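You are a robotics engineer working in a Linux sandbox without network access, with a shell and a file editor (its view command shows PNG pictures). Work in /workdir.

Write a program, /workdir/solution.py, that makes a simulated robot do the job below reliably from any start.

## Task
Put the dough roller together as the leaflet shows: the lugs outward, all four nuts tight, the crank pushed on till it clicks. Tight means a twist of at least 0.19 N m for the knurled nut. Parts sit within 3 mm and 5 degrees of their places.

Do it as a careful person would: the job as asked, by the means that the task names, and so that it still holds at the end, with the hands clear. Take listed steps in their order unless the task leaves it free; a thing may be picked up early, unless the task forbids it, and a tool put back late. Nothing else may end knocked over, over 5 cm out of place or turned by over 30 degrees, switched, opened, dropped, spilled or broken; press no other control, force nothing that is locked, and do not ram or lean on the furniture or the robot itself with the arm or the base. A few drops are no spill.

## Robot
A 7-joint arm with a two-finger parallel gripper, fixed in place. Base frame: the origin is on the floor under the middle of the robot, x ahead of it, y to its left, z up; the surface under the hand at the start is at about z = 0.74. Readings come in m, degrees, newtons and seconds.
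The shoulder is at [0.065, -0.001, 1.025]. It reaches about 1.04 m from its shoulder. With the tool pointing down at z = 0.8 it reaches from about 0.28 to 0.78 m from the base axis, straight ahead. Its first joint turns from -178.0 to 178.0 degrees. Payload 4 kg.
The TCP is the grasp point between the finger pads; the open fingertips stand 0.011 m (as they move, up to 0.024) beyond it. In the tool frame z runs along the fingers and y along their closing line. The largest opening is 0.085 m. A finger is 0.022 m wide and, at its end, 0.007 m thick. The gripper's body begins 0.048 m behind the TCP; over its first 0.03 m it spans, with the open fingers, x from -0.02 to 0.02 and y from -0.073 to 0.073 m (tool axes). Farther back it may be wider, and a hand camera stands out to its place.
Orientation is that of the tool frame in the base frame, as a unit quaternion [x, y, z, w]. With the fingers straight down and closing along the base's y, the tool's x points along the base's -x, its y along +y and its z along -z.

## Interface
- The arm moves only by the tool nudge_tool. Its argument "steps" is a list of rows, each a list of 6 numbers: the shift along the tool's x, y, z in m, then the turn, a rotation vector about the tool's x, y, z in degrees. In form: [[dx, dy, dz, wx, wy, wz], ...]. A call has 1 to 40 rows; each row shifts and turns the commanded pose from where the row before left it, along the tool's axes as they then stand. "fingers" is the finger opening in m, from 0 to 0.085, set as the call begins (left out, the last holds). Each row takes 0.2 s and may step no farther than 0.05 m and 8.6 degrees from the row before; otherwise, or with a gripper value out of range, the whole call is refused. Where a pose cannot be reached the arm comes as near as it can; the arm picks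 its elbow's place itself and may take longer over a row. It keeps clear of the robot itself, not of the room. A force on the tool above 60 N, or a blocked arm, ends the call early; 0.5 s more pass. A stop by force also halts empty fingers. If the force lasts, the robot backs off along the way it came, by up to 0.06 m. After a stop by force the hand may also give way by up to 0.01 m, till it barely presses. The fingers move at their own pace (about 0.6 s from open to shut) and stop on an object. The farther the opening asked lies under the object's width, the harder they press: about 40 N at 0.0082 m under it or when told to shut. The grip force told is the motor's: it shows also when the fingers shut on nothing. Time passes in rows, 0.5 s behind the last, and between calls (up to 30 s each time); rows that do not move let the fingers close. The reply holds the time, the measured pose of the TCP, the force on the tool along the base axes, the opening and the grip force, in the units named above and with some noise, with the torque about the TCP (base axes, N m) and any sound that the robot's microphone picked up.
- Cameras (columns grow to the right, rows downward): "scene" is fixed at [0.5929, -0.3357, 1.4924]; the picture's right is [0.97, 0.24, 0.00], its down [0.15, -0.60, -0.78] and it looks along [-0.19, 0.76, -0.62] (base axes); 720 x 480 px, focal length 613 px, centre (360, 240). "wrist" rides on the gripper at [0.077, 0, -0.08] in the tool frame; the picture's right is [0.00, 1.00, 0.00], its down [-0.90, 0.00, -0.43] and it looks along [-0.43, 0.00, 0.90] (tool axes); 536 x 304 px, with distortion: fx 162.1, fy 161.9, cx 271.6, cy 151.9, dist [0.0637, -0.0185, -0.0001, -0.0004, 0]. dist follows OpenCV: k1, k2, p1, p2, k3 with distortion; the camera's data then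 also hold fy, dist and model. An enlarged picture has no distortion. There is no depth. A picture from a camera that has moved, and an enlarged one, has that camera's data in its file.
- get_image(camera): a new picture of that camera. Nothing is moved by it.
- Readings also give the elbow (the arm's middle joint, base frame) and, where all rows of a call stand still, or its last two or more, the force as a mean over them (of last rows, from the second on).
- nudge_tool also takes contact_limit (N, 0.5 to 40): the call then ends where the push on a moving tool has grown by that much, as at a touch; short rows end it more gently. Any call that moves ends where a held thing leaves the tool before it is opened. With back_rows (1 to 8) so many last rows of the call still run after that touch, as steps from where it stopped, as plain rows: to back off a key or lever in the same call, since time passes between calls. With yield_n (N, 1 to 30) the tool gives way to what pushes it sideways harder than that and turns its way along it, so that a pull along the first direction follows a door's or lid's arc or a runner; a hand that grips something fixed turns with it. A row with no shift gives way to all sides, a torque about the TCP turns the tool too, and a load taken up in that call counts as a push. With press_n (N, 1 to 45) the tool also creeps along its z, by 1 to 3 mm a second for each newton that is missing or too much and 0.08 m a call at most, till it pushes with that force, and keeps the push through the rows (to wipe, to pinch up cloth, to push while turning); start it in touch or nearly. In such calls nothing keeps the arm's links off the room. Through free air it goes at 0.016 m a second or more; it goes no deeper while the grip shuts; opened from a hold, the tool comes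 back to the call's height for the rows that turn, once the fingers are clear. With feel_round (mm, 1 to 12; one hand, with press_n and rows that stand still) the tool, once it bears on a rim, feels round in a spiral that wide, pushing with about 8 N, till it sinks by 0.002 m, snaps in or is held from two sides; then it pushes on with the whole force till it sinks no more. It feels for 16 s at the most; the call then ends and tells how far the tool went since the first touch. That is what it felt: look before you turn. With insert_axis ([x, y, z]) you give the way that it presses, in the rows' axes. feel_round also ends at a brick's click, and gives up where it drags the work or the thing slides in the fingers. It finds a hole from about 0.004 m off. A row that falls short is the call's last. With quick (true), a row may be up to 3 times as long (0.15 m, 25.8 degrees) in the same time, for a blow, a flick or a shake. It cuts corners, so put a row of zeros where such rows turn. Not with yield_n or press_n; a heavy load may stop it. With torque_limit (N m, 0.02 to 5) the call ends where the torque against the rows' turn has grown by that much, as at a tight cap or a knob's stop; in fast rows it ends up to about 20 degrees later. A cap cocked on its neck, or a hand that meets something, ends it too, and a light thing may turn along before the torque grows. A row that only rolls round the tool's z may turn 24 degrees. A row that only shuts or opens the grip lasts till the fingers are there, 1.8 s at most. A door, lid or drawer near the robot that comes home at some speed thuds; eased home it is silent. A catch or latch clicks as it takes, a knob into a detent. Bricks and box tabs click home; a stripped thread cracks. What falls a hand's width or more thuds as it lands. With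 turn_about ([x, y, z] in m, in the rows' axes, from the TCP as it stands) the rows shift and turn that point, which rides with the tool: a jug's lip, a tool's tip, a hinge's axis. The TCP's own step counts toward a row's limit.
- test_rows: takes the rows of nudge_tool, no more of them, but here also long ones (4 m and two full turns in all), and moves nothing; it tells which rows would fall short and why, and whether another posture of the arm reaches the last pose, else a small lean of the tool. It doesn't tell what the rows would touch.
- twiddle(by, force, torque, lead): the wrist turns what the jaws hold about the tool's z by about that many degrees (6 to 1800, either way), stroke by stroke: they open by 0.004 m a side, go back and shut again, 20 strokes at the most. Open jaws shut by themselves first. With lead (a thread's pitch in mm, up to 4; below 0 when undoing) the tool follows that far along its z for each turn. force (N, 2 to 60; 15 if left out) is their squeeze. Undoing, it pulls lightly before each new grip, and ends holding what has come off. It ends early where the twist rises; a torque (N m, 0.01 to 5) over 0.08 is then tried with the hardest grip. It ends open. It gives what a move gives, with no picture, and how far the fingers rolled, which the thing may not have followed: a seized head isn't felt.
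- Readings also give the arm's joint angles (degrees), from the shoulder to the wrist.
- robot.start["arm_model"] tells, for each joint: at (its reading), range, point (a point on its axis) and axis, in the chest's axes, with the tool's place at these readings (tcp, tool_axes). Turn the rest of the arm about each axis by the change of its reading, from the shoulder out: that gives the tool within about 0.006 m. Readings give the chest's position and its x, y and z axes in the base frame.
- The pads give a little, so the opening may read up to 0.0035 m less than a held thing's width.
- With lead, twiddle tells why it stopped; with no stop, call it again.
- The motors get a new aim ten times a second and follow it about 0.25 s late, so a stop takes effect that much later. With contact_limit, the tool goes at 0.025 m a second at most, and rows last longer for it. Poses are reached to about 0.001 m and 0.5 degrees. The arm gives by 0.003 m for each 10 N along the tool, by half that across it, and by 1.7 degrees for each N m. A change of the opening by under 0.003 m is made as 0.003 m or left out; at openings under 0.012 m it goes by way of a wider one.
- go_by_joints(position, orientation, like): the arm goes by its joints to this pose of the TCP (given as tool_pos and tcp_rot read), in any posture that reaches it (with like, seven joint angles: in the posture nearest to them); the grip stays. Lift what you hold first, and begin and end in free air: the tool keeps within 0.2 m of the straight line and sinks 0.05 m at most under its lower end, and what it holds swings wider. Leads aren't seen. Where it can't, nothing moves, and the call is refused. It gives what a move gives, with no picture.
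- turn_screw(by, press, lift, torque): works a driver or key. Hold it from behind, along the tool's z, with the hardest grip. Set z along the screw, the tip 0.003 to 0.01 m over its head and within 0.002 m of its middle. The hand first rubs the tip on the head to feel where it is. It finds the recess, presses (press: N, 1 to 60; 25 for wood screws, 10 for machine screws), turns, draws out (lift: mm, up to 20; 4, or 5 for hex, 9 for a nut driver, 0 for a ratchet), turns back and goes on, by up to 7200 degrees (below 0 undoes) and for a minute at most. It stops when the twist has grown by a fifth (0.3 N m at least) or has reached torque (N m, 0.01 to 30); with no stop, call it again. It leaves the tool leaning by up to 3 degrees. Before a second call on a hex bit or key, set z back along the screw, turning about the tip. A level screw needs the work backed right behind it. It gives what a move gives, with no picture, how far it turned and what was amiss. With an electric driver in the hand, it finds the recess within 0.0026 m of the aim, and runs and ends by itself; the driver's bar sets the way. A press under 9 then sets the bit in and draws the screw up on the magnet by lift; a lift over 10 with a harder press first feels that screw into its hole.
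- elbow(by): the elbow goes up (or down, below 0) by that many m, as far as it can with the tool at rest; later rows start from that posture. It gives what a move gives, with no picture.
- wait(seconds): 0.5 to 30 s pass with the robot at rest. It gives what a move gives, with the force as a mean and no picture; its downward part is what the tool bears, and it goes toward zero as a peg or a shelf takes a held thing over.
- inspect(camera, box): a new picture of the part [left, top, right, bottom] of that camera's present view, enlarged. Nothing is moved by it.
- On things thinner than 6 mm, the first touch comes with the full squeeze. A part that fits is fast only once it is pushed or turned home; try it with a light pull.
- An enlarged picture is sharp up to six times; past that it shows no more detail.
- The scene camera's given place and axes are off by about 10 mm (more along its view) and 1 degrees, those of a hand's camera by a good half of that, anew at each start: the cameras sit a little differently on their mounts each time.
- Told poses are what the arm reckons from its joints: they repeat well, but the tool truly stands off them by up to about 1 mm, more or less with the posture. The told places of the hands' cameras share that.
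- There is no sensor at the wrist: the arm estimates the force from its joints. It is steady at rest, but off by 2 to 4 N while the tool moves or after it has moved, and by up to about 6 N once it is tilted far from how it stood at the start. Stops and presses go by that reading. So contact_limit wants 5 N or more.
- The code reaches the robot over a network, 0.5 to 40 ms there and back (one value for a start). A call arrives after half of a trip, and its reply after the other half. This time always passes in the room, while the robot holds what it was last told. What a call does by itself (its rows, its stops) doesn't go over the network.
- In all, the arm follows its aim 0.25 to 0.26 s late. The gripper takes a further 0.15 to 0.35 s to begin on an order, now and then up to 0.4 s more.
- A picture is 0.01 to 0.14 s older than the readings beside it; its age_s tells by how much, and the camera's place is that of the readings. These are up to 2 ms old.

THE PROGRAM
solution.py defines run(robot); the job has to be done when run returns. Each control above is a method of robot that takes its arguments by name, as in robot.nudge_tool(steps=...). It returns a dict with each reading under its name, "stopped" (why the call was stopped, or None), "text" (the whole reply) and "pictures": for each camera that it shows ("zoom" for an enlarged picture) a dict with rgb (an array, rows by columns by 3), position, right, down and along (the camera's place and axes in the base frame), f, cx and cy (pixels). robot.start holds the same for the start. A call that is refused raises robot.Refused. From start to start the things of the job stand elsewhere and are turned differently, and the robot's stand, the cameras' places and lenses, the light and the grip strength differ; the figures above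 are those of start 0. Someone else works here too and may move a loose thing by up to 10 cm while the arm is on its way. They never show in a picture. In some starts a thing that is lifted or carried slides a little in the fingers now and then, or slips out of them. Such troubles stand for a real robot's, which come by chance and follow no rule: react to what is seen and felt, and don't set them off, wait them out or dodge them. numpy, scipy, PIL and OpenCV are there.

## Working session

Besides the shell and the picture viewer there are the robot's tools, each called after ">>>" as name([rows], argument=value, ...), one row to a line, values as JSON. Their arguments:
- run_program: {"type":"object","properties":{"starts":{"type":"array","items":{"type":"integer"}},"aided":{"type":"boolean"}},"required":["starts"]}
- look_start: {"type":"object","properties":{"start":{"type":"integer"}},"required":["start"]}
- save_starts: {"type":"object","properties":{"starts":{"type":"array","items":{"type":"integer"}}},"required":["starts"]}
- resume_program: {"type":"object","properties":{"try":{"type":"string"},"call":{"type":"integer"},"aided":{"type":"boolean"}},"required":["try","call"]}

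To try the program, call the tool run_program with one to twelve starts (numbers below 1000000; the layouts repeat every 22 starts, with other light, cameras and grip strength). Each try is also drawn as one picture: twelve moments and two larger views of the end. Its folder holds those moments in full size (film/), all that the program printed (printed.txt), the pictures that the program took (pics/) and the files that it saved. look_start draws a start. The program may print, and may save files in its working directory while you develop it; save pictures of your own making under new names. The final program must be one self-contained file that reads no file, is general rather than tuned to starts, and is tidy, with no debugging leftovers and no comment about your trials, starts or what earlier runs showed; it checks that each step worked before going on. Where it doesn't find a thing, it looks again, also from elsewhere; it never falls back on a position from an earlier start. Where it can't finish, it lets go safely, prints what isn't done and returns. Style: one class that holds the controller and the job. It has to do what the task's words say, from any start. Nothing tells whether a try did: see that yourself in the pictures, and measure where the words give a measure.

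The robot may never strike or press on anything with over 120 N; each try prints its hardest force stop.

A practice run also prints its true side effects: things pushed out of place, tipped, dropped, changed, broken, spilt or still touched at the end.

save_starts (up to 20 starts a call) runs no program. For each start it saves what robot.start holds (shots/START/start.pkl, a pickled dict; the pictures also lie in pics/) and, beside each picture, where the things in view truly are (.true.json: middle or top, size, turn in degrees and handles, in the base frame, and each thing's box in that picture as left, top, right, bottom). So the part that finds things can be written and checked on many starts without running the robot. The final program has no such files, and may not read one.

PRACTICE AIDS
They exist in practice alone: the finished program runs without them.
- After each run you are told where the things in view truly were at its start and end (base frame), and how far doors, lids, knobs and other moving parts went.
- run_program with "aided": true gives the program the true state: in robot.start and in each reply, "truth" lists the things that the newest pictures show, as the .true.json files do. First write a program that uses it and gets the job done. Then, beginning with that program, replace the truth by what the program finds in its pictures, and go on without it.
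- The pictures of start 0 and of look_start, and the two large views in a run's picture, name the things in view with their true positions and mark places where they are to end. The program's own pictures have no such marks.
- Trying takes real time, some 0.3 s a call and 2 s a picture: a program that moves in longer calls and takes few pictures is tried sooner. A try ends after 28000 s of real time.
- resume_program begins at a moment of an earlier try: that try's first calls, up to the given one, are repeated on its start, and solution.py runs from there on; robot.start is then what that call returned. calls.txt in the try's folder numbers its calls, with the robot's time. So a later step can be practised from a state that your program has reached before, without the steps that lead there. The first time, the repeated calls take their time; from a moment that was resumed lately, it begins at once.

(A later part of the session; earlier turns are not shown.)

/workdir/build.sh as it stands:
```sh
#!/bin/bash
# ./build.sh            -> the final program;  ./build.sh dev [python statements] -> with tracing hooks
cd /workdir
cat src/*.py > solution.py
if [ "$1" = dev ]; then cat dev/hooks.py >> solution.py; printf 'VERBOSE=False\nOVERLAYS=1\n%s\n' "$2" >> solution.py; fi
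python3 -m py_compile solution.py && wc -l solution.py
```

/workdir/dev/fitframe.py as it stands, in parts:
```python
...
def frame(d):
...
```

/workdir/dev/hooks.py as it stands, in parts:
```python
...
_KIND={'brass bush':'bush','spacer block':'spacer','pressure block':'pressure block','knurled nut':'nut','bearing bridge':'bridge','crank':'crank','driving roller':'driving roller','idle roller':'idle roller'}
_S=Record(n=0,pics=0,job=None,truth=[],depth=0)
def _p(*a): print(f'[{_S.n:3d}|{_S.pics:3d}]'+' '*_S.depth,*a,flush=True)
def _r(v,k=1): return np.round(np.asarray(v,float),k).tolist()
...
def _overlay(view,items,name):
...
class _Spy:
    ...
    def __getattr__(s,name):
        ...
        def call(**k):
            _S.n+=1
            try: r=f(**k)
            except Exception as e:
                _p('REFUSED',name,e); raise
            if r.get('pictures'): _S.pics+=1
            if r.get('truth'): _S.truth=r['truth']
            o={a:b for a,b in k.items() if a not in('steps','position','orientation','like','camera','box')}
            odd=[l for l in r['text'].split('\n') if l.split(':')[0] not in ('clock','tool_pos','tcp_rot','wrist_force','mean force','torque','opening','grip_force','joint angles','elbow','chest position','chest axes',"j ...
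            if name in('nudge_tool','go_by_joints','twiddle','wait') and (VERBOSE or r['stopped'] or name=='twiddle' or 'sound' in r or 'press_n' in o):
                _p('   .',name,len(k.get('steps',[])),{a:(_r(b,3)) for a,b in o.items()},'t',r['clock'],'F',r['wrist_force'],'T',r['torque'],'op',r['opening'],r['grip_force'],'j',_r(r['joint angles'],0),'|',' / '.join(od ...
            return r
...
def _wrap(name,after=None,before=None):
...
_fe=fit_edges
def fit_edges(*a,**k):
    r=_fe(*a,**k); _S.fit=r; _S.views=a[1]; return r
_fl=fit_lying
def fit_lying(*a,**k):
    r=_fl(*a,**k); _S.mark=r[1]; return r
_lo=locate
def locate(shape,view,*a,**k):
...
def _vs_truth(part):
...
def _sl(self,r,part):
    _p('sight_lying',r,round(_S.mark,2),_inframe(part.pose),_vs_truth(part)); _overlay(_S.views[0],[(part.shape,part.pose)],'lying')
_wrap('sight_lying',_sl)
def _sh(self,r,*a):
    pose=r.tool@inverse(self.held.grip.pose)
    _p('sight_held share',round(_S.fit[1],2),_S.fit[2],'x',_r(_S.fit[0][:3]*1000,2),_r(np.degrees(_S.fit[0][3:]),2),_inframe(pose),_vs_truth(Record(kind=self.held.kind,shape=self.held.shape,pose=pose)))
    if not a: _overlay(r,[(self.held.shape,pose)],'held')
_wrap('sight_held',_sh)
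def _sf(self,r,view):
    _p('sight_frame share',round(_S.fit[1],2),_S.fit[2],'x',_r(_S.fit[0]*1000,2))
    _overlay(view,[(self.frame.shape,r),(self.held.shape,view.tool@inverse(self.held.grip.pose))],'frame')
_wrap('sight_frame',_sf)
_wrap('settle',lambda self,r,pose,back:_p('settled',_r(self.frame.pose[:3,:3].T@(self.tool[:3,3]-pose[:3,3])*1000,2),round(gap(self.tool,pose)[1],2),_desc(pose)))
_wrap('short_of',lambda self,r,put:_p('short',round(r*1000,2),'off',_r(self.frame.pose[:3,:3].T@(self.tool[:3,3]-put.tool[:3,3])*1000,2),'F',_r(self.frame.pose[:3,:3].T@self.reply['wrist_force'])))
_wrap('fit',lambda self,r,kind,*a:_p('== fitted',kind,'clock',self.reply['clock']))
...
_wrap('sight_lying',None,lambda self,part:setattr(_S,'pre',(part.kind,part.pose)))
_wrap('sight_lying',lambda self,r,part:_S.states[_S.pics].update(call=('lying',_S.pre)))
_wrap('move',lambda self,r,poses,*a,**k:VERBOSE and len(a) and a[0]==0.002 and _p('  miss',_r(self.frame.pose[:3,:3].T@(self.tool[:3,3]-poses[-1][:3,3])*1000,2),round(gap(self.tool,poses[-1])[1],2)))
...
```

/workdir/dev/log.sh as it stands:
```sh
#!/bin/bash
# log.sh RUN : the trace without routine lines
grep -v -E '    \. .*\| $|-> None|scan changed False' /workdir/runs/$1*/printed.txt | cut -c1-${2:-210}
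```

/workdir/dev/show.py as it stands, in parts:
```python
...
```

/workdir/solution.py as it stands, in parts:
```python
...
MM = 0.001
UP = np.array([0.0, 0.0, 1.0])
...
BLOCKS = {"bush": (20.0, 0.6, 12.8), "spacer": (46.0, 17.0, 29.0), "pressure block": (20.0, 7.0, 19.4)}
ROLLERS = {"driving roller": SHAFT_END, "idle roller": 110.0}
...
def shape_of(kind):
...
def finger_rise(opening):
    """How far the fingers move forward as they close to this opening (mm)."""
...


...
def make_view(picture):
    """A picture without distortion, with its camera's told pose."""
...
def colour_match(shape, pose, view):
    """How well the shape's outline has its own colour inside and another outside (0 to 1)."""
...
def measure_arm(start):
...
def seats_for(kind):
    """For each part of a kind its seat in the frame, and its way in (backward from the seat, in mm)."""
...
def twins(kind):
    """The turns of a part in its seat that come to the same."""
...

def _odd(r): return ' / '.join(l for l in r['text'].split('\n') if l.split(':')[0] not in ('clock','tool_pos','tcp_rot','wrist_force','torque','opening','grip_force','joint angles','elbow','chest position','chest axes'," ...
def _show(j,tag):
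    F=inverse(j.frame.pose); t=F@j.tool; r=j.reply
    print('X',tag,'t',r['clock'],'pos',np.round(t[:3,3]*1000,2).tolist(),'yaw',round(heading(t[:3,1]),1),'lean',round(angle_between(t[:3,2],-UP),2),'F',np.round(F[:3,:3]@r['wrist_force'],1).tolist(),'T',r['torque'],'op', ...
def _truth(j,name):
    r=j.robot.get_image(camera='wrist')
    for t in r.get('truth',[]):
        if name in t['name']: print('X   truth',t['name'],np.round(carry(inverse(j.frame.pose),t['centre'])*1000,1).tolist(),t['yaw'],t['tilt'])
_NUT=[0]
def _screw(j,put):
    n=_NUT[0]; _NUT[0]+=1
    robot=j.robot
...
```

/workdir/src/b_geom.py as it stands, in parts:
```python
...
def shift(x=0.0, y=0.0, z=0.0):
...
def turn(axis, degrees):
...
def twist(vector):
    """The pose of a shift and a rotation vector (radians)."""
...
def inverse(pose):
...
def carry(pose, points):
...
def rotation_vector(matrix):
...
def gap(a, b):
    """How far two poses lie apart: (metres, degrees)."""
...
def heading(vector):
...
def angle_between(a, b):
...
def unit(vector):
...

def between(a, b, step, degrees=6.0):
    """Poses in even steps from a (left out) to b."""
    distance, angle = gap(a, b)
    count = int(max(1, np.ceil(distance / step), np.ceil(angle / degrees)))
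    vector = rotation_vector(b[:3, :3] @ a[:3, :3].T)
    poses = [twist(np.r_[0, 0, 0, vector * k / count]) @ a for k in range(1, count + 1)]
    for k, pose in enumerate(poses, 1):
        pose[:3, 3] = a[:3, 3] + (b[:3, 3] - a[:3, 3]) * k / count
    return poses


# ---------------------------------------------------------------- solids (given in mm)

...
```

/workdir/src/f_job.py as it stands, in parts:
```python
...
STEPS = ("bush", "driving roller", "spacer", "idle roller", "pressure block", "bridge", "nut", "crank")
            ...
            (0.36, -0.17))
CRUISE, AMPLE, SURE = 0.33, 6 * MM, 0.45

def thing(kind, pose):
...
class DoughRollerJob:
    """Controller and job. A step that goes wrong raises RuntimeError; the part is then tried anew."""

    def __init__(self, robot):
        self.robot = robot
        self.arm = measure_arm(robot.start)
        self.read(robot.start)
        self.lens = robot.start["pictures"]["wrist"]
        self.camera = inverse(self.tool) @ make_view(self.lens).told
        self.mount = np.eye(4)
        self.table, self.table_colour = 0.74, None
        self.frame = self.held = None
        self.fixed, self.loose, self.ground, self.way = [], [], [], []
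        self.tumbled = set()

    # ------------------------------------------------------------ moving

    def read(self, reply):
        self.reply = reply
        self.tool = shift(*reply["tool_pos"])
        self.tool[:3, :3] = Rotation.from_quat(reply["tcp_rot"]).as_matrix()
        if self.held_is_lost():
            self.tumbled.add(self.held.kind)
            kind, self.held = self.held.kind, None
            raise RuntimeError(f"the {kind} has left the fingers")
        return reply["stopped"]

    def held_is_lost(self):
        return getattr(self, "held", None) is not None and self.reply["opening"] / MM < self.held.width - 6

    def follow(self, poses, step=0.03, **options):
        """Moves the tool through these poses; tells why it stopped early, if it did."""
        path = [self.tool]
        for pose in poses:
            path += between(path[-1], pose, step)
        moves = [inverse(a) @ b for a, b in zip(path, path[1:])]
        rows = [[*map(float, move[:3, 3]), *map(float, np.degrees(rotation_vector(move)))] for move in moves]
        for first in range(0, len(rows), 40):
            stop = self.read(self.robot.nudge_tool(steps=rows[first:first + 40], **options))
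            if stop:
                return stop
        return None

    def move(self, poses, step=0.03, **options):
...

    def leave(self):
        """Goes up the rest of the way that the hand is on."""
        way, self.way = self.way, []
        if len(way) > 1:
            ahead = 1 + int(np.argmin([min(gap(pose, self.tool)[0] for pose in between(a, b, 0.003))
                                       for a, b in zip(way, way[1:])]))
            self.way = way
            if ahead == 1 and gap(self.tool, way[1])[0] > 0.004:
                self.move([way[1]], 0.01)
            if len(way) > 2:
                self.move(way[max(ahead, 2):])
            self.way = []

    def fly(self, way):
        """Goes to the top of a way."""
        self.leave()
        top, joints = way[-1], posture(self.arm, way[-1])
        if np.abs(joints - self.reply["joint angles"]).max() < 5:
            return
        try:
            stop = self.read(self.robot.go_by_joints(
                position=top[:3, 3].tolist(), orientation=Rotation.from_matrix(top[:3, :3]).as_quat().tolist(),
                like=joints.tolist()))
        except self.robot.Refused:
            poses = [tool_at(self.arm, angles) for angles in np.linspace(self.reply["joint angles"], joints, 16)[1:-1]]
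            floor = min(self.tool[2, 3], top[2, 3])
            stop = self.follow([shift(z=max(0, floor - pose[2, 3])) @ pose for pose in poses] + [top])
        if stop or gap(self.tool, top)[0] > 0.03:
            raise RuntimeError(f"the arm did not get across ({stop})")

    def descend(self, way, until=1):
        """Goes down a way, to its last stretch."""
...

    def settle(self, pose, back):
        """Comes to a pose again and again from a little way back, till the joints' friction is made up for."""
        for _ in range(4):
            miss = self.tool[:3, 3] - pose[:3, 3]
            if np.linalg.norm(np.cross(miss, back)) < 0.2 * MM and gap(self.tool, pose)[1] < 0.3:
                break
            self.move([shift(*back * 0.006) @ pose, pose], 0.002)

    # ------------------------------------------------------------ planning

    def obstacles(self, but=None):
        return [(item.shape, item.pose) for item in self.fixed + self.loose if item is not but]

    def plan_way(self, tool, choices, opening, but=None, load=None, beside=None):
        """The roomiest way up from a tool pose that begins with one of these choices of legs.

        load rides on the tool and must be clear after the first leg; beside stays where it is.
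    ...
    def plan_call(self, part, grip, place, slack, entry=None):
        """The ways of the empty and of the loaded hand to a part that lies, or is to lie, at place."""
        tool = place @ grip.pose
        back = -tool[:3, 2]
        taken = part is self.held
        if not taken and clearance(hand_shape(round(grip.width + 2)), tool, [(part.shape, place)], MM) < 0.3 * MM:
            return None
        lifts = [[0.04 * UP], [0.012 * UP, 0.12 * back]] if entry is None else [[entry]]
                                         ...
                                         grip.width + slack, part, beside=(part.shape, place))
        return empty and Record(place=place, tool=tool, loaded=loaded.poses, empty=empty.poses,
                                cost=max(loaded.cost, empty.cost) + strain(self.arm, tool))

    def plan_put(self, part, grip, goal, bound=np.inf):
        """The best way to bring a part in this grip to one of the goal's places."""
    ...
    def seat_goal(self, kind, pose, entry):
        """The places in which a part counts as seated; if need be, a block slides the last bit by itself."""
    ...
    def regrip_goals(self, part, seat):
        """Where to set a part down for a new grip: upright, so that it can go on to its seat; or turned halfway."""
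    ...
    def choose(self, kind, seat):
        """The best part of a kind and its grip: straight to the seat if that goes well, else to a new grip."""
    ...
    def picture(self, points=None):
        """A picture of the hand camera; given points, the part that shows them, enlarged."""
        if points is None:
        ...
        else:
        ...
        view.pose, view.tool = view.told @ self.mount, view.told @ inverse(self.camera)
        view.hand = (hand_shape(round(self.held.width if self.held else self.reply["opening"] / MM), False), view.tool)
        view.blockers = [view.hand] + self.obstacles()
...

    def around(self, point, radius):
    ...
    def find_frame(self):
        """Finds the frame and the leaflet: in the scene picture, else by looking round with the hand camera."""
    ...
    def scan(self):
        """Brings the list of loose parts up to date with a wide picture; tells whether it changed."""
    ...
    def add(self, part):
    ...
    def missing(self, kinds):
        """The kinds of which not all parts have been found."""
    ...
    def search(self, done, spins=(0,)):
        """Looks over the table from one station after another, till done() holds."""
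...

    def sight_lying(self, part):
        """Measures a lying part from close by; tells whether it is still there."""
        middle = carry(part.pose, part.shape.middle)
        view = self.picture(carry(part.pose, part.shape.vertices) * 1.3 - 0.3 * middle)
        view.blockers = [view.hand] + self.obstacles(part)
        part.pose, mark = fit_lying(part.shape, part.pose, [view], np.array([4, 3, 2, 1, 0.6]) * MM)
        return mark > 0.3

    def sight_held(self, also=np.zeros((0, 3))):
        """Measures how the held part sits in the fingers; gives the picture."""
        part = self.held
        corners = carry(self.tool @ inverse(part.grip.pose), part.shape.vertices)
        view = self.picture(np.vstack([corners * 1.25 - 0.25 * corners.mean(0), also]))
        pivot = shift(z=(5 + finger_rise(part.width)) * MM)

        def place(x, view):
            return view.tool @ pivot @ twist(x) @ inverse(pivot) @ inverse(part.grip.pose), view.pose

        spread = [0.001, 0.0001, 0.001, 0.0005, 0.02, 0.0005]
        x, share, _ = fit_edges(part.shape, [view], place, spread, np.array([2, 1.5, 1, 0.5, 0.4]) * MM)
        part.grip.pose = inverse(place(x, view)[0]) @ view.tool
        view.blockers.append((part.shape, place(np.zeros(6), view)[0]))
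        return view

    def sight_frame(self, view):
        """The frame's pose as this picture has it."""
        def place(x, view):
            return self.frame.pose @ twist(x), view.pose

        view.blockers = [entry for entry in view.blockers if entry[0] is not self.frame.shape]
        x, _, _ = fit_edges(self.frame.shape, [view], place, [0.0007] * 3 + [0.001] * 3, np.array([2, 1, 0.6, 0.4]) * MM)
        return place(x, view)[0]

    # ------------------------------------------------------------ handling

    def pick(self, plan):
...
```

```bash
cd /workdir; for r in 010_start0 012_start0 012_start1; do echo $r; dev/log.sh $r 230 | sed -e 's/; the commanded.*//' | grep -v ' miss ' | sed -n '/choose driving/,/fitted driving/p;/choose idle/,/fitted idle/p' | grep -v 'identify\|scan\|    \. '; done
```

```text
010_start0
[139| 52] choose driving roller seat w44 cost 20 at [-315.0, -43.7, 33.6] yaw 0.4 tilt 0.0 lean 5>0 j4 61 j7 -124 4.5s
[148| 56] sight_lying True 0.76 [-314.4, -43.9, 34.3] yaw 0.0 tilt 0.0 err [0.9, -0.5, 0.1] yaw -45.0 vs -135.0 tilt 90
[154| 57] sight_held share 0.64 314 x [0.06, 0.05, -0.41] [0.0, 0.14, 0.01] [-316.5, -42.4, 313.6] yaw 0.2 tilt 0.4 err [0.7, -0.0, 0.5] yaw -44.8 vs -134.0 tilt 90
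[157| 58] sight_held share 0.68 313 x [-0.14, 0.12, 0.13] [0.0, -0.03, 0.02] [-1.0, 0.7, 167.5] yaw 0.3 tilt 45.0 err [0.1, -0.6, 0.1] yaw -44.7 vs 46.0 tilt 90
[157| 58] sight_frame share 0.77 267 x [-0.1, -0.42, 0.39, 0.1, -0.36, -0.13]
[161| 58] settled [-0.35, 0.08, -0.2] 0.29 lean 45>-83 j4 127 j7 -87
[162| 58] short -0.2 off [-0.03, 1.1, -0.2] F [0.0, 1.3, -0.9]
[162| 58] short -0.2 off [-0.03, 1.1, -0.2] F [0.0, 1.3, -0.9]
[164| 58] == fitted driving roller clock 287.7
[210| 66] choose idle roller seat w44 cost 7 at [-315.0, 46.1, 33.9] yaw 0.1 tilt 0.0 lean 6>-90 j4 37 j7 53 0.5s
[218| 69] sight_lying True 0.76 [-314.9, 45.9, 34.2] yaw 0.0 tilt 0.0 err [-0.3, -0.2, -0.0] yaw -45.0 vs -135.0 tilt 90
[224| 70] sight_held share 0.74 332 x [0.61, -0.01, -0.03] [0.0, 0.09, -0.02] [-276.8, -6.5, 313.2] yaw 0.2 tilt 0.1 err [-0.3, -0.3, -0.1] yaw -44.8 vs -135.0 tilt 90
[227| 71] sight_held share 0.63 334 x [-0.09, -0.01, 0.11] [0.0, -0.12, -0.01] [0.0, -0.1, 168.4] yaw -0.3 tilt 0.0 err [-0.2, 0.5, 0.1] yaw -45.3 vs -135.0 tilt 90
[227| 71] sight_frame share 0.84 182 x [0.12, -0.18, 0.36, 0.24, 0.37, -0.09]
[231| 71] settled [-0.28, 0.11, -0.62] 0.25 lean 6>-90 j4 81 j7 79
[232| 71] short -0.52 off [-0.26, -0.03, -0.52] F [0.3, -0.3, -0.1]
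[232| 71] short -0.52 off [-0.26, -0.03, -0.52] F [0.3, -0.3, -0.1]
[234| 71] == fitted idle roller clock 430.0
012_start0
[139| 52] choose driving roller seat w44 cost 20 at [-315.1, -43.8, 33.6] yaw 0.3 tilt 0.0 lean 5>0 j4 61 j7 -124 4.2s
[148| 56] sight_lying True 0.74 [-314.4, -43.9, 34.4] yaw 0.0 tilt 0.0 err [0.9, -0.6, 0.3] yaw -45.0 vs -135.0 tilt 90
[154| 57] sight_held share 0.66 315 x [-0.11, 0.07, -0.19] [0.0, 0.09, 0.02] [-315.2, -43.1, 312.1] yaw 0.2 tilt 0.4 err [0.0, -0.5, 0.1] yaw -44.8 vs -134.0 tilt 90
[157| 58] sight_held share 0.68 318 x [-0.09, 0.08, -0.06] [0.0, 0.06, 0.02] [-0.2, 0.3, 167.7] yaw 0.2 tilt 44.9 err [-0.6, -0.6, 0.6] yaw -44.8 vs 45.0 tilt 90
[157| 58] sight_frame share 0.77 267 x [-0.12, -0.27, 0.63, 0.03, -0.42, -0.16]
[161| 58] settled [0.22, 0.42, -0.0] 0.23 lean 45>-83 j4 127 j7 -88
[162| 58] short -0.6 off [-0.9, 0.68, -0.6] F [-0.1, 0.2, -1.8]
[162| 58] short -0.6 off [-0.9, 0.68, -0.6] F [-0.1, 0.2, -1.8]
[164| 58] == fitted driving roller clock 287.4
012_start1
[135| 56] choose driving roller seat w44 cost 36 at [-312.5, -103.7, 33.8] yaw -3.0 tilt 0.0 lean 8>45 j4 79 j7 -129 4.1s
[142| 58] sight_lying True 0.7 [-311.7, -104.4, 34.3] yaw -3.0 tilt 0.0 err [0.6, 0.1, -0.3] yaw -48.1 vs -138.0 tilt 90
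[148| 59] sight_held share 0.63 336 x [0.05, -0.1, -0.3] [0.0, -0.04, 0.02] [-313.3, -103.1, 314.7] yaw -2.8 tilt 0.6 err [0.4, 0.2, -0.0] yaw -47.9 vs -140.0 tilt 90
[151| 60] sight_held share 0.65 336 x [0.01, -0.01, -0.28] [0.0, 0.22, 0.02] [0.2, -0.3, 167.6] yaw -0.2 tilt 45.2 err [0.1, -0.7, 0.0] yaw -45.3 vs 45.0 tilt 90
[151| 60] sight_frame share 0.76 272 x [0.03, -0.77, 0.28, -0.14, -0.4, 0.08]
[155| 60] settled [-0.34, 0.44, -0.07] 0.34 lean 40>-82 j4 130 j7 -76
[156| 60] short 0.13 off [1.41, -0.18, 0.13] F [-1.3, 1.3, -5.3]
[156| 60] short 0.13 off [1.41, -0.18, 0.13] F [-1.3, 1.3, -5.3]
[158| 60] == fitted driving roller clock 266.8
[206| 70] choose idle roller seat w44 cost 5 at [-307.7, -14.1, 34.0] yaw -3.1 tilt 0.0 lean 0>-18 j4 62 j7 47 0.6s
[213| 72] sight_lying True 0.74 [-306.4, -14.2, 33.5] yaw -3.2 tilt 0.0 err [1.5, -0.8, -1.1] yaw -48.3 vs -138.0 tilt 90
[219| 73] sight_held share 0.62 284 x [0.18, -0.16, -0.75] [-0.0, 0.22, -0.02] [-306.9, -14.2, 314.3] yaw -2.6 tilt 0.4 err [1.2, -0.4, -0.3] yaw -47.7 vs -138.0 tilt 90
[222| 74] sight_held share 0.58 283 x [-0.03, -0.06, -0.04] [0.0, -0.04, -0.0] [0.2, 0.5, 167.5] yaw 0.1 tilt 0.4 err [1.3, -0.7, -0.1] yaw -45.0 vs -131.0 tilt 89
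[222| 74] sight_frame share 0.83 207 x [-0.19, -0.06, 0.33, 0.42, 0.24, 0.07]
[226| 74] settled [-0.21, 0.33, 0.67] 0.12 lean 0>-175 j4 85 j7 79
[227| 74] short -0.33 off [-0.15, -0.31, -0.33] F [-1.7, -0.3, -3.0]
[227| 74] short -0.33 off [-0.15, -0.31, -0.33] F [-1.7, -0.3, -3.0]
[229| 74] == fitted idle roller clock 426.9
```

```bash
cd /workdir; python3 dev/show.py 012_start0 2 'o62*1.2' 'p62*1.2' 'o56*1.2' 'o57*1.2'
```

```text
(no output)
```

View /workdir/dev/m.png

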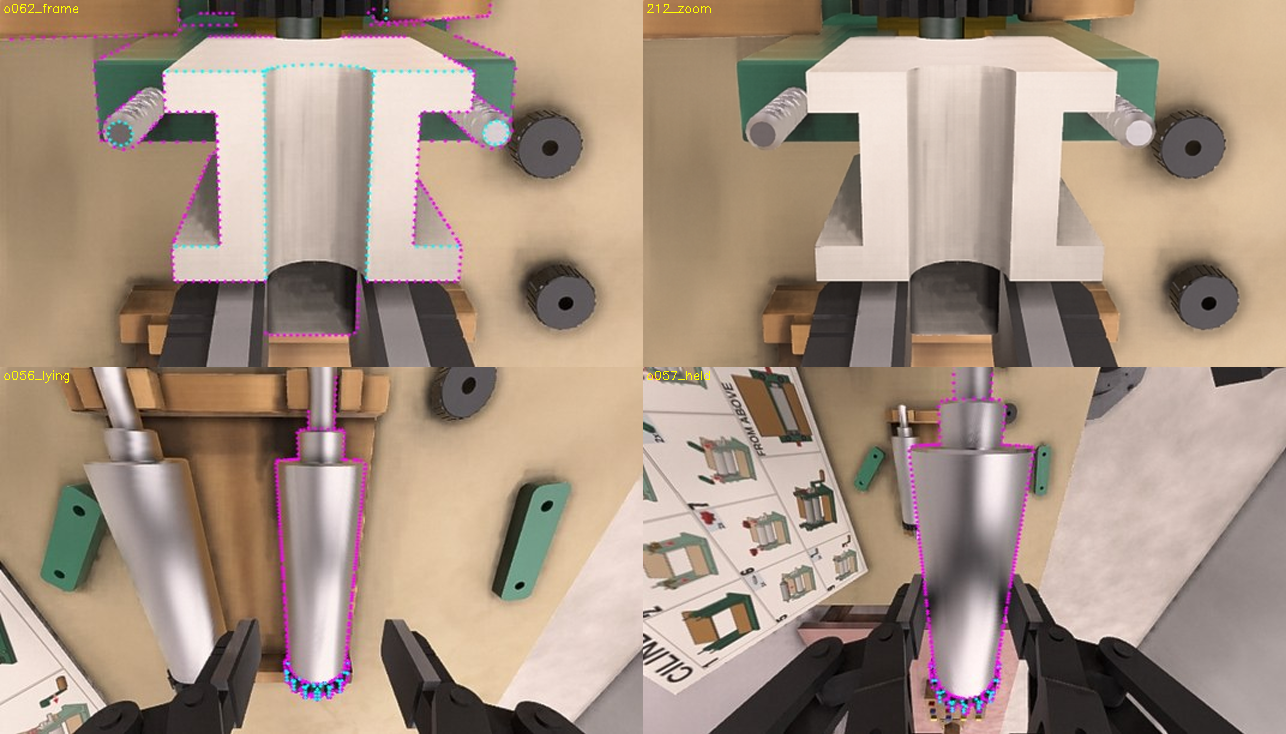

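```bash
cd /workdir
python3 - <<'E'
import re
p='src/b_geom.py'; s=open(p).read()
old=s[s.index('def between('):s.index('# ---------------------------------------------------------------- solids')]
new='''def blend(a, b, share):
    """The pose that lies this share of the way from a to b."""
    pose = twist(np.r_[0, 0, 0, rotation_vector(b[:3, :3] @ a[:3, :3].T) * share]) @ a
    pose[:3, 3] = a[:3, 3] + (b[:3, 3] - a[:3, 3]) * share
    return pose


def between(a, b, step, degrees=6.0):
    """Poses in even steps from a (left out) to b."""
    distance, angle = gap(a, b)
    count = int(max(1, np.ceil(distance / step), np.ceil(angle / degrees)))
    return [blend(a, b, k / count) for k in range(1, count + 1)]


'''
open(p,'w').write(s.replace(old,new))

p='src/f_job.py'; s=open(p).read()
def cut(a,b,new):
    global s
    i=s.index(a); j=s.index(b,i) if b else len(s)
    s=s[:i]+new+s[j:]
cut('    def __init__','    def leave(','''    def __init__(self, robot):
        self.robot = robot
        self.arm = measure_arm(robot.start)
        self.frame = self.held = None
        self.fixed, self.loose, self.ground, self.way = [], [], [], []
        self.tumbled = set()
        self.read(robot.start)
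        self.lens = robot.start["pictures"]["wrist"]
        self.camera = inverse(self.tool) @ make_view(self.lens).told
        self.mount = np.eye(4)
        self.table, self.table_colour = 0.74, None

    # ------------------------------------------------------------ moving

    def read(self, reply):
        """Takes in the readings of a call; tells why the call stopped early, if it did."""
        self.reply = reply
        self.tool = shift(*reply["tool_pos"])
        self.tool[:3, :3] = Rotation.from_quat(reply["tcp_rot"]).as_matrix()
        self.aim = self.tool
        if self.held and reply["opening"] / MM < self.held.grip.width - 6:
            kind, self.held = self.held.kind, None
            self.tumbled.add(kind)
            raise RuntimeError(f"the {kind} has left the fingers")
        return reply["stopped"]

    def follow(self, poses, step=0.03, **options):
        """Moves the tool through these poses; tells why it stopped early, if it did.

        Rows count from the commanded pose, which is not told: aim is a running guess at it.
        """
        path = [self.aim]
        for pose in poses:
            path += between(path[-1], pose, step)
        moves = [inverse(a) @ b for a, b in zip(path, path[1:])]
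        rows = [[*map(float, move[:3, 3]), *map(float, np.degrees(rotation_vector(move)))] for move in moves]
        for first in range(0, len(rows), 40):
            stop = self.read(self.robot.nudge_tool(steps=rows[first:first + 40], **options))
            if stop:
                return stop
        distance, angle = gap(path[-1], self.tool)
        if distance < 0.003 and angle < 1.5:
            self.aim = blend(path[-1], self.tool, 0.45)
        return None

    def move(self, poses, step=0.03, **options):
        """Moves through free air, and checks that the tool got there."""
        stop = self.follow(poses, step, **options)
        distance, angle = gap(self.tool, poses[-1])
        if distance > (0.003 if stop else 0.01) or angle > 4:
            raise RuntimeError(f"the hand did not get where it was to go ({stop})")

    def set_fingers(self, opening):
        aim = self.aim
        self.read(self.robot.nudge_tool(steps=[[0.0] * 6], fingers=float(min(opening, 85) * MM)))
        self.aim = aim

''')
cut('    def leave(','    def fly(','''    def leave(self):
        """Goes up the rest of the way that the hand is on."""
        if len(self.way) > 1:
            ahead = 1 + int(np.argmin([min(gap(pose, self.tool)[0] for pose in between(a, b, 0.003))
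                                       for a, b in zip(self.way, self.way[1:])]))
            if ahead == 1 and gap(self.tool, self.way[1])[0] > 0.004:
                self.move([self.way[1]], 0.01)
            if len(self.way) > 2:
                self.move(self.way[max(ahead, 2):])
        self.way = []

    def back_out(self):
        """Gets the hand into free air after a mishap: by the way it came, or else straight up."""
        for _ in range(2):
            try:
                return self.leave()
            except (RuntimeError, self.robot.Refused) as trouble:
                print(f"backing out: {trouble}")
        self.way = []
        self.follow([shift(z=max(0.0, self.table + CRUISE - self.tool[2, 3])) @ self.tool], contact_limit=15)

''')
cut('    def settle(','    # ------------------------------------------------------------ planning','''    def settle(self, pose, back):
        """Comes to a pose again and again from a little way back, till the joints' friction is made up for."""
        for _ in range(5):
            self.move([shift(*back * 0.006) @ pose, pose], 0.002)
            miss = self.tool[:3, 3] - pose[:3, 3]
            if np.linalg.norm(np.cross(miss, back)) < 0.35 * MM and gap(self.tool, pose)[1] < 0.35:
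                break

''')
s=s.replace('round(self.held.width if self.held else','round(self.held.grip.width if self.held else')
cut('    def sight_lying(','    def sight_frame(','''    def sight_lying(self, part):
        """Measures a lying part from close by; tells whether it is still there."""
        middle = carry(part.pose, part.shape.middle)
        view = self.picture(carry(part.pose, part.shape.vertices) * 1.4 - 0.4 * middle)
        view.blockers = [view.hand] + self.obstacles(part)
        pose, mark = fit_lying(part.shape, part.pose, [view], np.array([4, 3, 2, 1, 0.6]) * MM)
        poses = [shift(*middle) @ turn("z", yaw) @ shift(*-middle) @ part.pose for yaw in range(-12, 13, 4)]
        other, other_mark = locate(part.shape, view, poses, 0.02, 0.0008, tries=1)
        part.pose = other if other_mark > mark + 0.03 else pose
        return max(mark, other_mark) > 0.35

    def sight_held(self, also=np.zeros((0, 3))):
        """Measures how the held part sits in the fingers, where it may have slid; gives the picture."""
        part = self.held
        corners = carry(self.tool @ inverse(part.grip.pose), part.shape.vertices)
        view = self.picture(np.vstack([corners * 1.3 - 0.3 * corners.mean(0), also]))
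        pivot = shift(z=(5 + finger_rise(part.grip.width)) * MM)

        def place(x, view):
            return view.tool @ pivot @ twist(x) @ inverse(pivot) @ inverse(part.grip.pose), view.pose

        near, wide = np.array([[0.001, 0.0001, 0.001, 0.0005, 0.02, 0.0005], [0.005, 0.0001, 0.005, 0.0005, 0.15, 0.0005]])
        x, share, _ = fit_edges(part.shape, [view], place, near, np.array([2, 1.5, 1, 0.5, 0.4]) * MM)
        for across, along, pitch in SLIDES:
            other, other_share, _ = fit_edges(part.shape, [view], place, wide, np.array([4, 2.5, 1.5, 0.8, 0.4]) * MM,
                                              [across * MM, 0, along * MM, 0, np.radians(pitch), 0], most=200)
            if other_share > share + 0.04:
                x, share = other, other_share
        part.grip.pose = inverse(place(x, view)[0]) @ view.tool
        view.blockers.append((part.shape, place(np.zeros(6), view)[0]))
        if share < 0.25:
            raise RuntimeError(f"the {part.kind} cannot be made out in the fingers")
        return view

''')
cut('    # ------------------------------------------------------------ handling',None,'''    def sight_put(self, put):
        """Corrects the tool's pose at the seat by a picture of both the held part and the frame."""
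        part = self.held
        mouth = carry(self.tool @ inverse(part.grip.pose), part.shape.middle) - 0.01 * unit(put.goal.entry)
        view = self.sight_held(self.around(mouth, 0.035))
        put.tool = self.sight_frame(view) @ inverse(self.frame.pose) @ put.place @ part.grip.pose

    def sight_seated(self, kind, put):
        """The part that is in this seat or on its way in, if there is one."""
        shape, seat, back = shape_of(kind), put.goal.seat, unit(put.goal.entry)
        poses = [seat @ twin for twin in twins(kind)] if kind == "crank" else [seat]
        corners = np.vstack([carry(pose, shape.vertices) for pose in poses])
        view = self.picture(np.vstack([corners, self.around(corners.mean(0) + 0.005 * back, 0.045)]))
        seen = self.sight_frame(view) @ inverse(self.frame.pose)
        view.blockers = [view.hand] + [(other, seen @ pose) for other, pose in self.obstacles()]
        pose = max(poses, key=lambda pose: colour_match(shape, seen @ pose, view))
        spread = [0.002 if kind in ROLLERS else 0.0003, 0.0003, 0.0003, 0.1 if kind == "crank" else 0.005, 0.005, 0.005, 0.002]
        best, least = None, 0.3
        for short in np.arange(0, np.linalg.norm(put.goal.entry), 0.004):
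            def place(x, view, short=short):
                return seen @ shift(*back * (short + x[6])) @ pose @ twist(x[:6]), view.pose

            x, share, count = fit_edges(shape, [view], place, spread, np.array([2.5, 1.5, 1, 0.5]) * MM, most=200)
            mark = np.sqrt(share * colour_match(shape, place(x, view)[0], view)) * count / (count + 10)
            if mark > least:
                best, least = thing(kind, inverse(seen) @ place(x, view)[0]), mark + 0.05
        return best

    # ------------------------------------------------------------ handling

    def grasp(self, part, grip, way):
        """Goes the last stretch down to a part and shuts the fingers on it."""
        tool = part.pose @ grip.pose
        self.way = [tool, tool @ inverse(way[0]) @ way[1]] + way[2:]
        self.move([self.way[1]])
        self.move([tool], 0.005, contact_limit=8)
        self.set_fingers(0)
        if abs(self.reply["opening"] / MM - grip.width + 1) > 3:
            self.set_fingers(grip.width + 12)
            raise RuntimeError(f"the fingers did not close on the {part.kind} as they should")
        miss = inverse(tool) @ self.tool
        sits = twist(np.r_[miss[:3, 3], rotation_vector(miss)] * (1, 0, 1, 0, 1, 0))
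        part.grip, self.held = Record(pose=grip.pose @ sits, width=grip.width), part

    def pick(self, plan):
        """Takes up a part as planned; tells whether it was still there to be taken."""
        part, grip, way = plan.part, plan.grip, plan.pick.empty
        self.fly(way)
        if self.reply["opening"] < 0.08:
            self.set_fingers(85)
        if self.scan():
            return False
        self.set_fingers(grip.width + 12)
        self.descend(way)
        there = self.sight_lying(part)
        distance, angle = gap(part.pose, plan.pick.place)
        if there and (distance > 0.005 or angle > 5 and part.kind != "nut"):
            return False
        self.loose = [item for item in self.loose if item is not part]
        if there:
            if part.kind == "nut":
                part.pose[:3, :3] = plan.pick.place[:3, :3]
            self.grasp(part, grip, way)
            self.way = [self.tool, part.pose @ inverse(plan.pick.place) @ plan.pick.loaded[1]] + plan.pick.loaded[2:]
            self.leave()
        return there

    def release(self, put):
        """Opens the fingers a little and draws them off the part."""
        part, self.held = self.held, None
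        self.way = [pose @ inverse(put.empty[0]) @ self.tool for pose in put.empty]
        self.set_fingers(part.grip.width + 6)
        self.move([self.way[1]], 0.01)

    def set_down(self, goal):
        part = self.held
        put = self.plan_put(part, part.grip, goal)
        if put is None:
            raise RuntimeError(f"there is no way to set the {part.kind} down")
        self.fly(put.loaded)
        self.descend(put.loaded)
        self.follow([shift(z=-0.004) @ put.tool], 0.003, contact_limit=6)
        part.pose = put.place
        self.loose.append(part)
        if put.place[2, 2] < 0.9:
            self.tumbled.add(part.kind)
        self.release(put)

    def take(self, kind, seat):
        """Ends with a part of this kind in the hand, in a grip that suits the seat."""
        for _ in range(12):
            if not any(part.kind == kind for part in self.loose):
                self.leave()
                self.set_fingers(85)
                self.scan()
                self.search(lambda: any(part.kind == kind for part in self.loose), (0, 80))
            plan = self.choose(kind, seat)
            if plan is None:
                raise LookupError(f"no {kind} was found that can be taken")
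            if self.pick(plan):
                if plan.final:
                    return
                self.sight_held()
                self.set_down(plan.goal)
        raise RuntimeError(f"the {kind} could not be taken")

    def line_up(self, seat):
        """Brings the held part before the mouth of its seat; gives the plan, with the tool's pose by sight."""
        part = self.held
        self.sight_held()
        for _ in range(4):
            put = self.plan_put(part, part.grip, seat)
            if put is None:
                return None
            seat, entry, planned = [put.goal], put.goal.entry, put.tool
            if gap(self.tool, put.loaded[1])[0] > 0.02:
                self.fly(put.loaded)
                self.descend(put.loaded)
            else:
                self.way = put.loaded
                self.move([put.loaded[1]], 0.004)
            self.sight_put(put)
            distance, angle = gap(put.tool, planned)
            if distance < 0.0025 and angle < 2:
                self.way = put.loaded = [put.tool, shift(*entry) @ put.tool] + put.loaded[2:]
                self.settle(put.loaded[1], unit(entry))
                put.grip = part.grip
                return put
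        raise RuntimeError(f"the {part.kind} does not keep still in the fingers")

    def short_of(self, put):
        return (self.tool[:3, 3] - put.tool[:3, 3]) @ unit(put.goal.entry)

    def slide_in(self, put, rest=0.0):
        """Moves the part along its way in till it bears, with no more than rest left; feels round if it catches."""
        back = unit(put.goal.entry)
        end = shift(*back * (rest - 0.003)) @ put.tool
        outward = put.place[:3, 0] * (self.held.kind in BLOCKS) * 0.8 * MM
        for attempt in range(4):
            if attempt == 1:
                self.follow([shift(*back * (self.short_of(put) + 0.002) + outward) @ put.tool], 0.002)
                end = shift(*outward) @ end
            elif attempt == 2:
                self.read(self.robot.nudge_tool(steps=[[0.0] * 6] * 3, press_n=8, feel_round=3,
                                                insert_axis=(-back @ self.tool[:3, :3]).tolist()))
                end = shift(*back * (rest - 0.003 - self.short_of(put))) @ self.tool
            if self.short_of(put) > rest - 0.001:
                self.follow([end], 0.004, contact_limit=6)
            if self.short_of(put) < rest + 0.0015:
                return
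        raise RuntimeError(f"the {self.held.kind} did not go in")

    def bed_roller(self, put):
        """Lays the roller into its bearings, midway between them, so that the next blocks pass its ends."""
        self.slide_in(put)
        self.sight_put(put)
        axis = self.frame.pose[:3, 0]
        for _ in range(8):
            off = (self.tool[:3, 3] - put.tool[:3, 3]) @ axis
            if abs(off) < 0.3 * MM:
                break
            self.follow([shift(*axis * ((put.tool[:3, 3] - self.aim[:3, 3]) @ axis - 0.3 * off)) @ self.aim], 0.002)

    def twiddle(self, degrees, torque):
        """Turns the nut on; tells whether its twist rose to this torque."""
        stop = self.read(self.robot.twiddle(by=degrees, force=15, torque=torque, lead=PITCH / MM))
        if stop and "torque asked" not in stop:
            raise RuntimeError(f"the nut could not be turned ({stop})")
        return bool(stop)

    def screw_down(self, put):
        """Sets the nut on its thread and turns it till it twice resists with well over the twist called tight."""
        if self.short_of(put) > THREAD + 0.0015:
            self.slide_in(put, THREAD)
        part, self.held = self.held, None
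        stops = 0
        for _ in range(7):
            if self.twiddle(1080, 0.3):
                stops += 1 + self.twiddle(90, 0.45)
            if stops >= 2:
                self.held = part
                return
            if self.short_of(put) < -0.003:
                break
        raise RuntimeError("the nut did not get tight")

    def press_on(self, put):
        raise NotImplementedError

    def fit(self, kind, pose, entry):
        """Puts one part into its seat, and looks whether it is there."""
        insert = {"nut": self.screw_down, "crank": self.press_on, "driving roller": self.bed_roller,
                  "idle roller": self.bed_roller}.get(kind, self.slide_in)
        put, home = None, False
        for attempt in range(10):
            seat = self.seat_goal(kind, pose @ turn("x", 11.25 * attempt * (kind == "idle roller")), entry)
            try:
                part = None
                if put and not self.held:
                    self.set_fingers(put.grip.width + 12)
                    part = self.sight_seated(kind, put)
                if part:
                    short = (part.pose[:3, 3] - put.goal.seat[:3, 3]) @ unit(put.goal.entry)
                    if short < 0.0025 and (home or insert == self.slide_in):
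                        self.fixed.append(part)
                        return
                    self.grasp(part, put.grip, put.empty)
                    self.way = put.loaded
                else:
                    if not self.held:
                        self.take(kind, seat)
                    put = self.line_up(seat)
                home = False
                if put:
                    insert(put)
                    home = True
                    self.release(put)
                else:
                    self.set_down(self.regrip_goals(self.held, seat)[0])
            except (RuntimeError, self.robot.Refused) as trouble:
                print(f"{kind}: {trouble}")
                self.back_out()
        raise LookupError(f"no way was found to fit the {kind}")

    def run(self):
        self.find_frame()
        self.search(lambda: not self.missing(STEPS))
        for kind in STEPS:
            for pose, entry in seats_for(kind):
                self.fit(kind, pose, entry)
        self.leave()


def run(robot):
    DoughRollerJob(robot).run()
''')
s=s.replace('CRUISE, AMPLE, SURE = 0.33, 6 * MM, 0.45','''SLIDES = [(across, along, pitch) for across, along in ((0, 0), (0, 6), (-6, 2), (6, 2)) for pitch in (-14, 0, 14)]
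CRUISE, AMPLE, SURE = 0.33, 6 * MM, 0.45
PITCH, THREAD = 1 * MM, 6.4 * MM''')
open(p,'w').write(s)

p='dev/hooks.py'; s=open(p).read()
s=s.replace('self.held.width','self.held.grip.width')
s=s.replace('''def _sh(self,r,*a):
    pose=r.tool@inverse(self.held.grip.pose)
    _p('sight_held share',round(_S.fit[1],2),_S.fit[2],'x',_r(_S.fit[0][:3]*1000,2),_r(np.degrees(_S.fit[0][3:]),2),''','''def _sh(self,r,*a):
    pose=r.tool@inverse(self.held.grip.pose); d=inverse(self.held.grip.pose)@_S.pre_grip; m=carry(inverse(self.held.grip.pose),self.held.shape.middle)-carry(inverse(_S.pre_grip),self.held.shape.middle)
    _p('sight_held share',round(_S.fits[0][1],2),round(max(f[1] for f in _S.fits),2),_S.fits[0][2],'moved',_r(m*1000,1),round(np.degrees(rotation_vector(d)[1]),1),f'{_S.cpu:.1f}s',''')
s=s.replace("_wrap('sight_held',_sh)","""def _shb(self,*a): _S.pre_grip=self.held.grip.pose; _S.fits=[]
_wrap('sight_held',_sh,_shb)
def _ss(self,r,kind,put):
    _p('sight_seated',kind,[round(f[1],2) for f in _S.fits[1:]][:8],r and (_r(self.frame.pose[:3,:3].T@(r.pose[:3,3]-put.goal.seat[:3,3])*1000,2),round(colour_match(r.shape,r.pose,_S.views[0]),2),_vs_truth(r)))
    _overlay(_S.views[0],[(shape_of(kind),r.pose if r else put.goal.seat)],'seated')
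_wrap('sight_seated',_ss,lambda *a:setattr(_S,'fits',[]))
_wrap('bed_roller',lambda self,r,put:_p('bedded off',_r(self.frame.pose[:3,:3].T@(self.tool[:3,3]-put.tool[:3,3])*1000,2)))""")
s=s.replace("r=_fe(*a,**k); _S.fit=r;","r=_fe(*a,**k); _S.fit=r; _S.fits.append(r);").replace("truth=[],depth=0","truth=[],depth=0,fits=[]")
s=s.replace("    _overlay(view,[(self.frame.shape,r),(self.held.shape,view.tool@inverse(self.held.grip.pose))],'frame')","    if self.held: _overlay(view,[(self.frame.shape,r),(self.held.shape,view.tool@inverse(self.held.grip.pose))],'frame')")
s=s.replace("_wrap('short_of',lambda self,r,put:_p('short',round(r*1000,2),","_wrap('short_of',lambda self,r,put:_S.__dict__.get('last_short')!=_S.n and (setattr(_S,'last_short',_S.n) or 1) and _p('short',round(r*1000,2),")
s=s.replace("' / '.join(odd)[:400]","' / '.join(odd).split('; the commanded')[0].replace('the force on the tool changed by as much as was asked','touch')[:300]")
s=s.replace("or 'sound' in r or","or 'heard' in r['text'] or")
s=s.replace("_p('sight_lying',r,round(_S.mark,2),","_p('sight_lying',r,_S.lmarks,").replace("r=_fl(*a,**k); _S.mark=r[1]; return r","r=_fl(*a,**k); _S.mark=r[1]; _S.__dict__.setdefault('lmarks',[]).append(round(r[1],2)); return r")
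s=s.replace("_wrap('sight_lying',_sl)","_wrap('sight_lying',_sl,lambda *a:setattr(_S,'lmarks',[]))")
s=s.replace("_wrap('sight_lying',lambda self,r,part:_S.states","_wrap('sight_lying',lambda self,r,part:_S.states")
s+='''
def _odd(r): return ' / '.join(l for l in r['text'].split('\\n') if l.split(':')[0] not in ('clock','tool_pos','tcp_rot','wrist_force','mean force','torque','opening','grip_force','joint angles','elbow','chest position','chest axes',"joints allow a turn about the tool's z of") and l.strip() and not l.startswith('truth'))
def _show(j,tag):
    F=inverse(j.frame.pose); t=F@j.tool; r=j.reply
    print('X',tag,'t',r['clock'],'pos',np.round(t[:3,3]*1000,2).tolist(),'yaw',round(heading(t[:3,1]),1),'lean',round(angle_between(t[:3,2],-UP),2),'F',np.round(F[:3,:3]@r['wrist_force'],1).tolist(),'T',r['torque'],'op',r['opening'],'|',_odd(r)[:300],flush=True)
def _truth(j,name):
    r=j.robot.get_image(camera='wrist')
    for t in r.get('truth',[]):
        if name in t['name']: print('X   truth',t['name'],np.round(carry(inverse(j.frame.pose),t['centre'])*1000,1).tolist(),t['yaw'],t['tilt'])
'''
open(p,'w').write(s)
E
cat > /tmp/e.py <<'E'
def _press(j,put):
    X=j.frame.pose[:3,0]; robot=j.robot
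    def step(d,tag,**k):
        v=j.tool[:3,:3].T@X*d*MM
        j.read(robot.nudge_tool(steps=[[*map(float,v),0,0,0]]+[[0.0]*6]*3,**k)); _show(j,tag)
    _show(j,'start'); _truth(j,'crank'); print('X keys',list(j.reply.keys()))
    j.slide_in(put,0.012); _show(j,'slid')
    for k in range(40):
        step(-1,'push')
        if np.dot(j.reply['wrist_force'],X)>42: break
    _truth(j,'crank'); _truth(j,'driving')
    for k in range(30):
        step(1.5,'pull')
        if np.dot(j.reply['wrist_force'],X)<-40: break
    _truth(j,'crank'); _truth(j,'driving')
    raise SystemExit
DoughRollerJob.press_on=_press
_sd=DoughRollerJob.screw_down
def _screw(j,put):
    _sd(j,put)
    if sum(t.kind=='nut' for t in j.fixed)==0:
        part,j.held=j.held,None
        sign=1 if j.reply['joint angles'][6]>-100 else 1
        j.read(j.robot.nudge_tool(steps=[[0,0,0,0,0,-5.0]]*8))
        def creep(a,n):
            for k in range(n):
                j.read(j.robot.nudge_tool(steps=[[0,0,0,0,0,a]]+[[0.0]*6]*3)); _show(j,f'creep {a}')
                if abs(j.reply['torque'][2])>0.75: break
        creep(2.0,4); creep(-2.0,4); j.set_fingers(0); _truth(j,'nut'); creep(-3.0,8); _truth(j,'nut'); creep(3.0,14); _truth(j,'nut')
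        j.set_fingers(38); j.held=part
DoughRollerJob.screw_down=_screw
E
./build.sh dev 'VERBOSE=False;OVERLAYS=1'; cat /tmp/e.py >> solution.py; python3 -m pyflakes solution.py 2>/dev/null | head
```

```text
1667 solution.py
```

```bash
cd /workdir; python3 - <<'E'
p='src/f_job.py'; s=open(p).read()
def cut(a,b,new):
    global s
    i=s.index(a); j=s.index(b,i) if b else len(s)
    s=s[:i]+new+s[j:]
s=s.replace("self.frame = self.held = None","self.frame = self.held = self.put = None")
s=s.replace("Record(place=place, tool=tool, loaded","Record(place=place, grip=grip, tool=tool, loaded")
cut('    def line_up(','    def short_of(','''    def line_up(self, seat):
        """Brings the held part before the mouth of its seat; tells whether its grip allows that."""
        part = self.held
        self.sight_held()
        for _ in range(4):
            put = self.plan_put(part, part.grip, seat)
            if put is None:
                return False
            self.put, seat, entry, planned = put, [put.goal], put.goal.entry, put.tool
            self.go_before(put.loaded)
            self.sight_put(put)
            distance, angle = gap(put.tool, planned)
            if distance < 0.0025 and angle < 2:
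                self.way = put.loaded = [put.tool, shift(*entry) @ put.tool] + put.loaded[2:]
                self.settle(put.loaded[1], unit(entry))
                return True
        raise RuntimeError(f"the {part.kind} does not keep still in the fingers")

''')
cut('    def settle(','    def settle(','''    def go_before(self, way):
        """Goes to the beginning of a way's last stretch, from anywhere."""
        if gap(self.tool, way[1])[0] > 0.02:
            self.fly(way)
            self.descend(way)
        else:
            self.way = way
            self.move([way[1]], 0.004)

''')
cut('    def fit(','    def run(self)','''    def check_seat(self, kind, driven):
        """Looks whether a part sits in the seat last aimed at; takes hold of one that is only on its way in."""
        put = self.put
        self.set_fingers(put.grip.width + 6)
        if gap(self.tool, put.empty[1])[0] > 0.02:
            self.go_before(put.empty)
        part = self.sight_seated(kind, put)
        if part is None:
            self.put = None
            return False
        back = unit(put.goal.entry)
        short = (part.pose[:3, 3] - put.goal.seat[:3, 3]) @ back
        if driven and short < 0.002:
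            self.fixed.append(part)
            return True
        part.pose = shift(*back * short) @ put.goal.seat
        self.grasp(part, put.grip, put.empty)
        self.way = put.loaded
        return False

    def fit(self, kind, pose, entry):
        """Puts one part into its seat, and sees that it is there."""
        insert = {"nut": self.screw_down, "crank": self.press_on, "driving roller": self.bed_roller,
                  "idle roller": self.bed_roller}.get(kind, self.slide_in)
        self.put, driven = None, False
        for attempt in range(10):
            seat = self.seat_goal(kind, pose @ turn("x", 11.25 * attempt * (kind == "idle roller")), entry)
            try:
                at_seat = self.put and not self.held
                if at_seat and self.check_seat(kind, driven or insert == self.slide_in):
                    return
                driven = False
                if not self.held:
                    at_seat = False
                    self.take(kind, seat)
                if at_seat or self.line_up(seat):
                    insert(self.put)
                    driven = True
                    self.release(self.put)
                else:
                    self.set_down(self.regrip_goals(self.held, seat)[0])
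            except (RuntimeError, self.robot.Refused) as trouble:
                print(f"{kind}: {trouble}")
                self.back_out()
        raise LookupError(f"no way was found to fit the {kind}")

''')
open(p,'w').write(s)
E
./build.sh dev 'VERBOSE=False;OVERLAYS=1'; cat /tmp/e.py >> solution.py
```

```text
1681 solution.py
```

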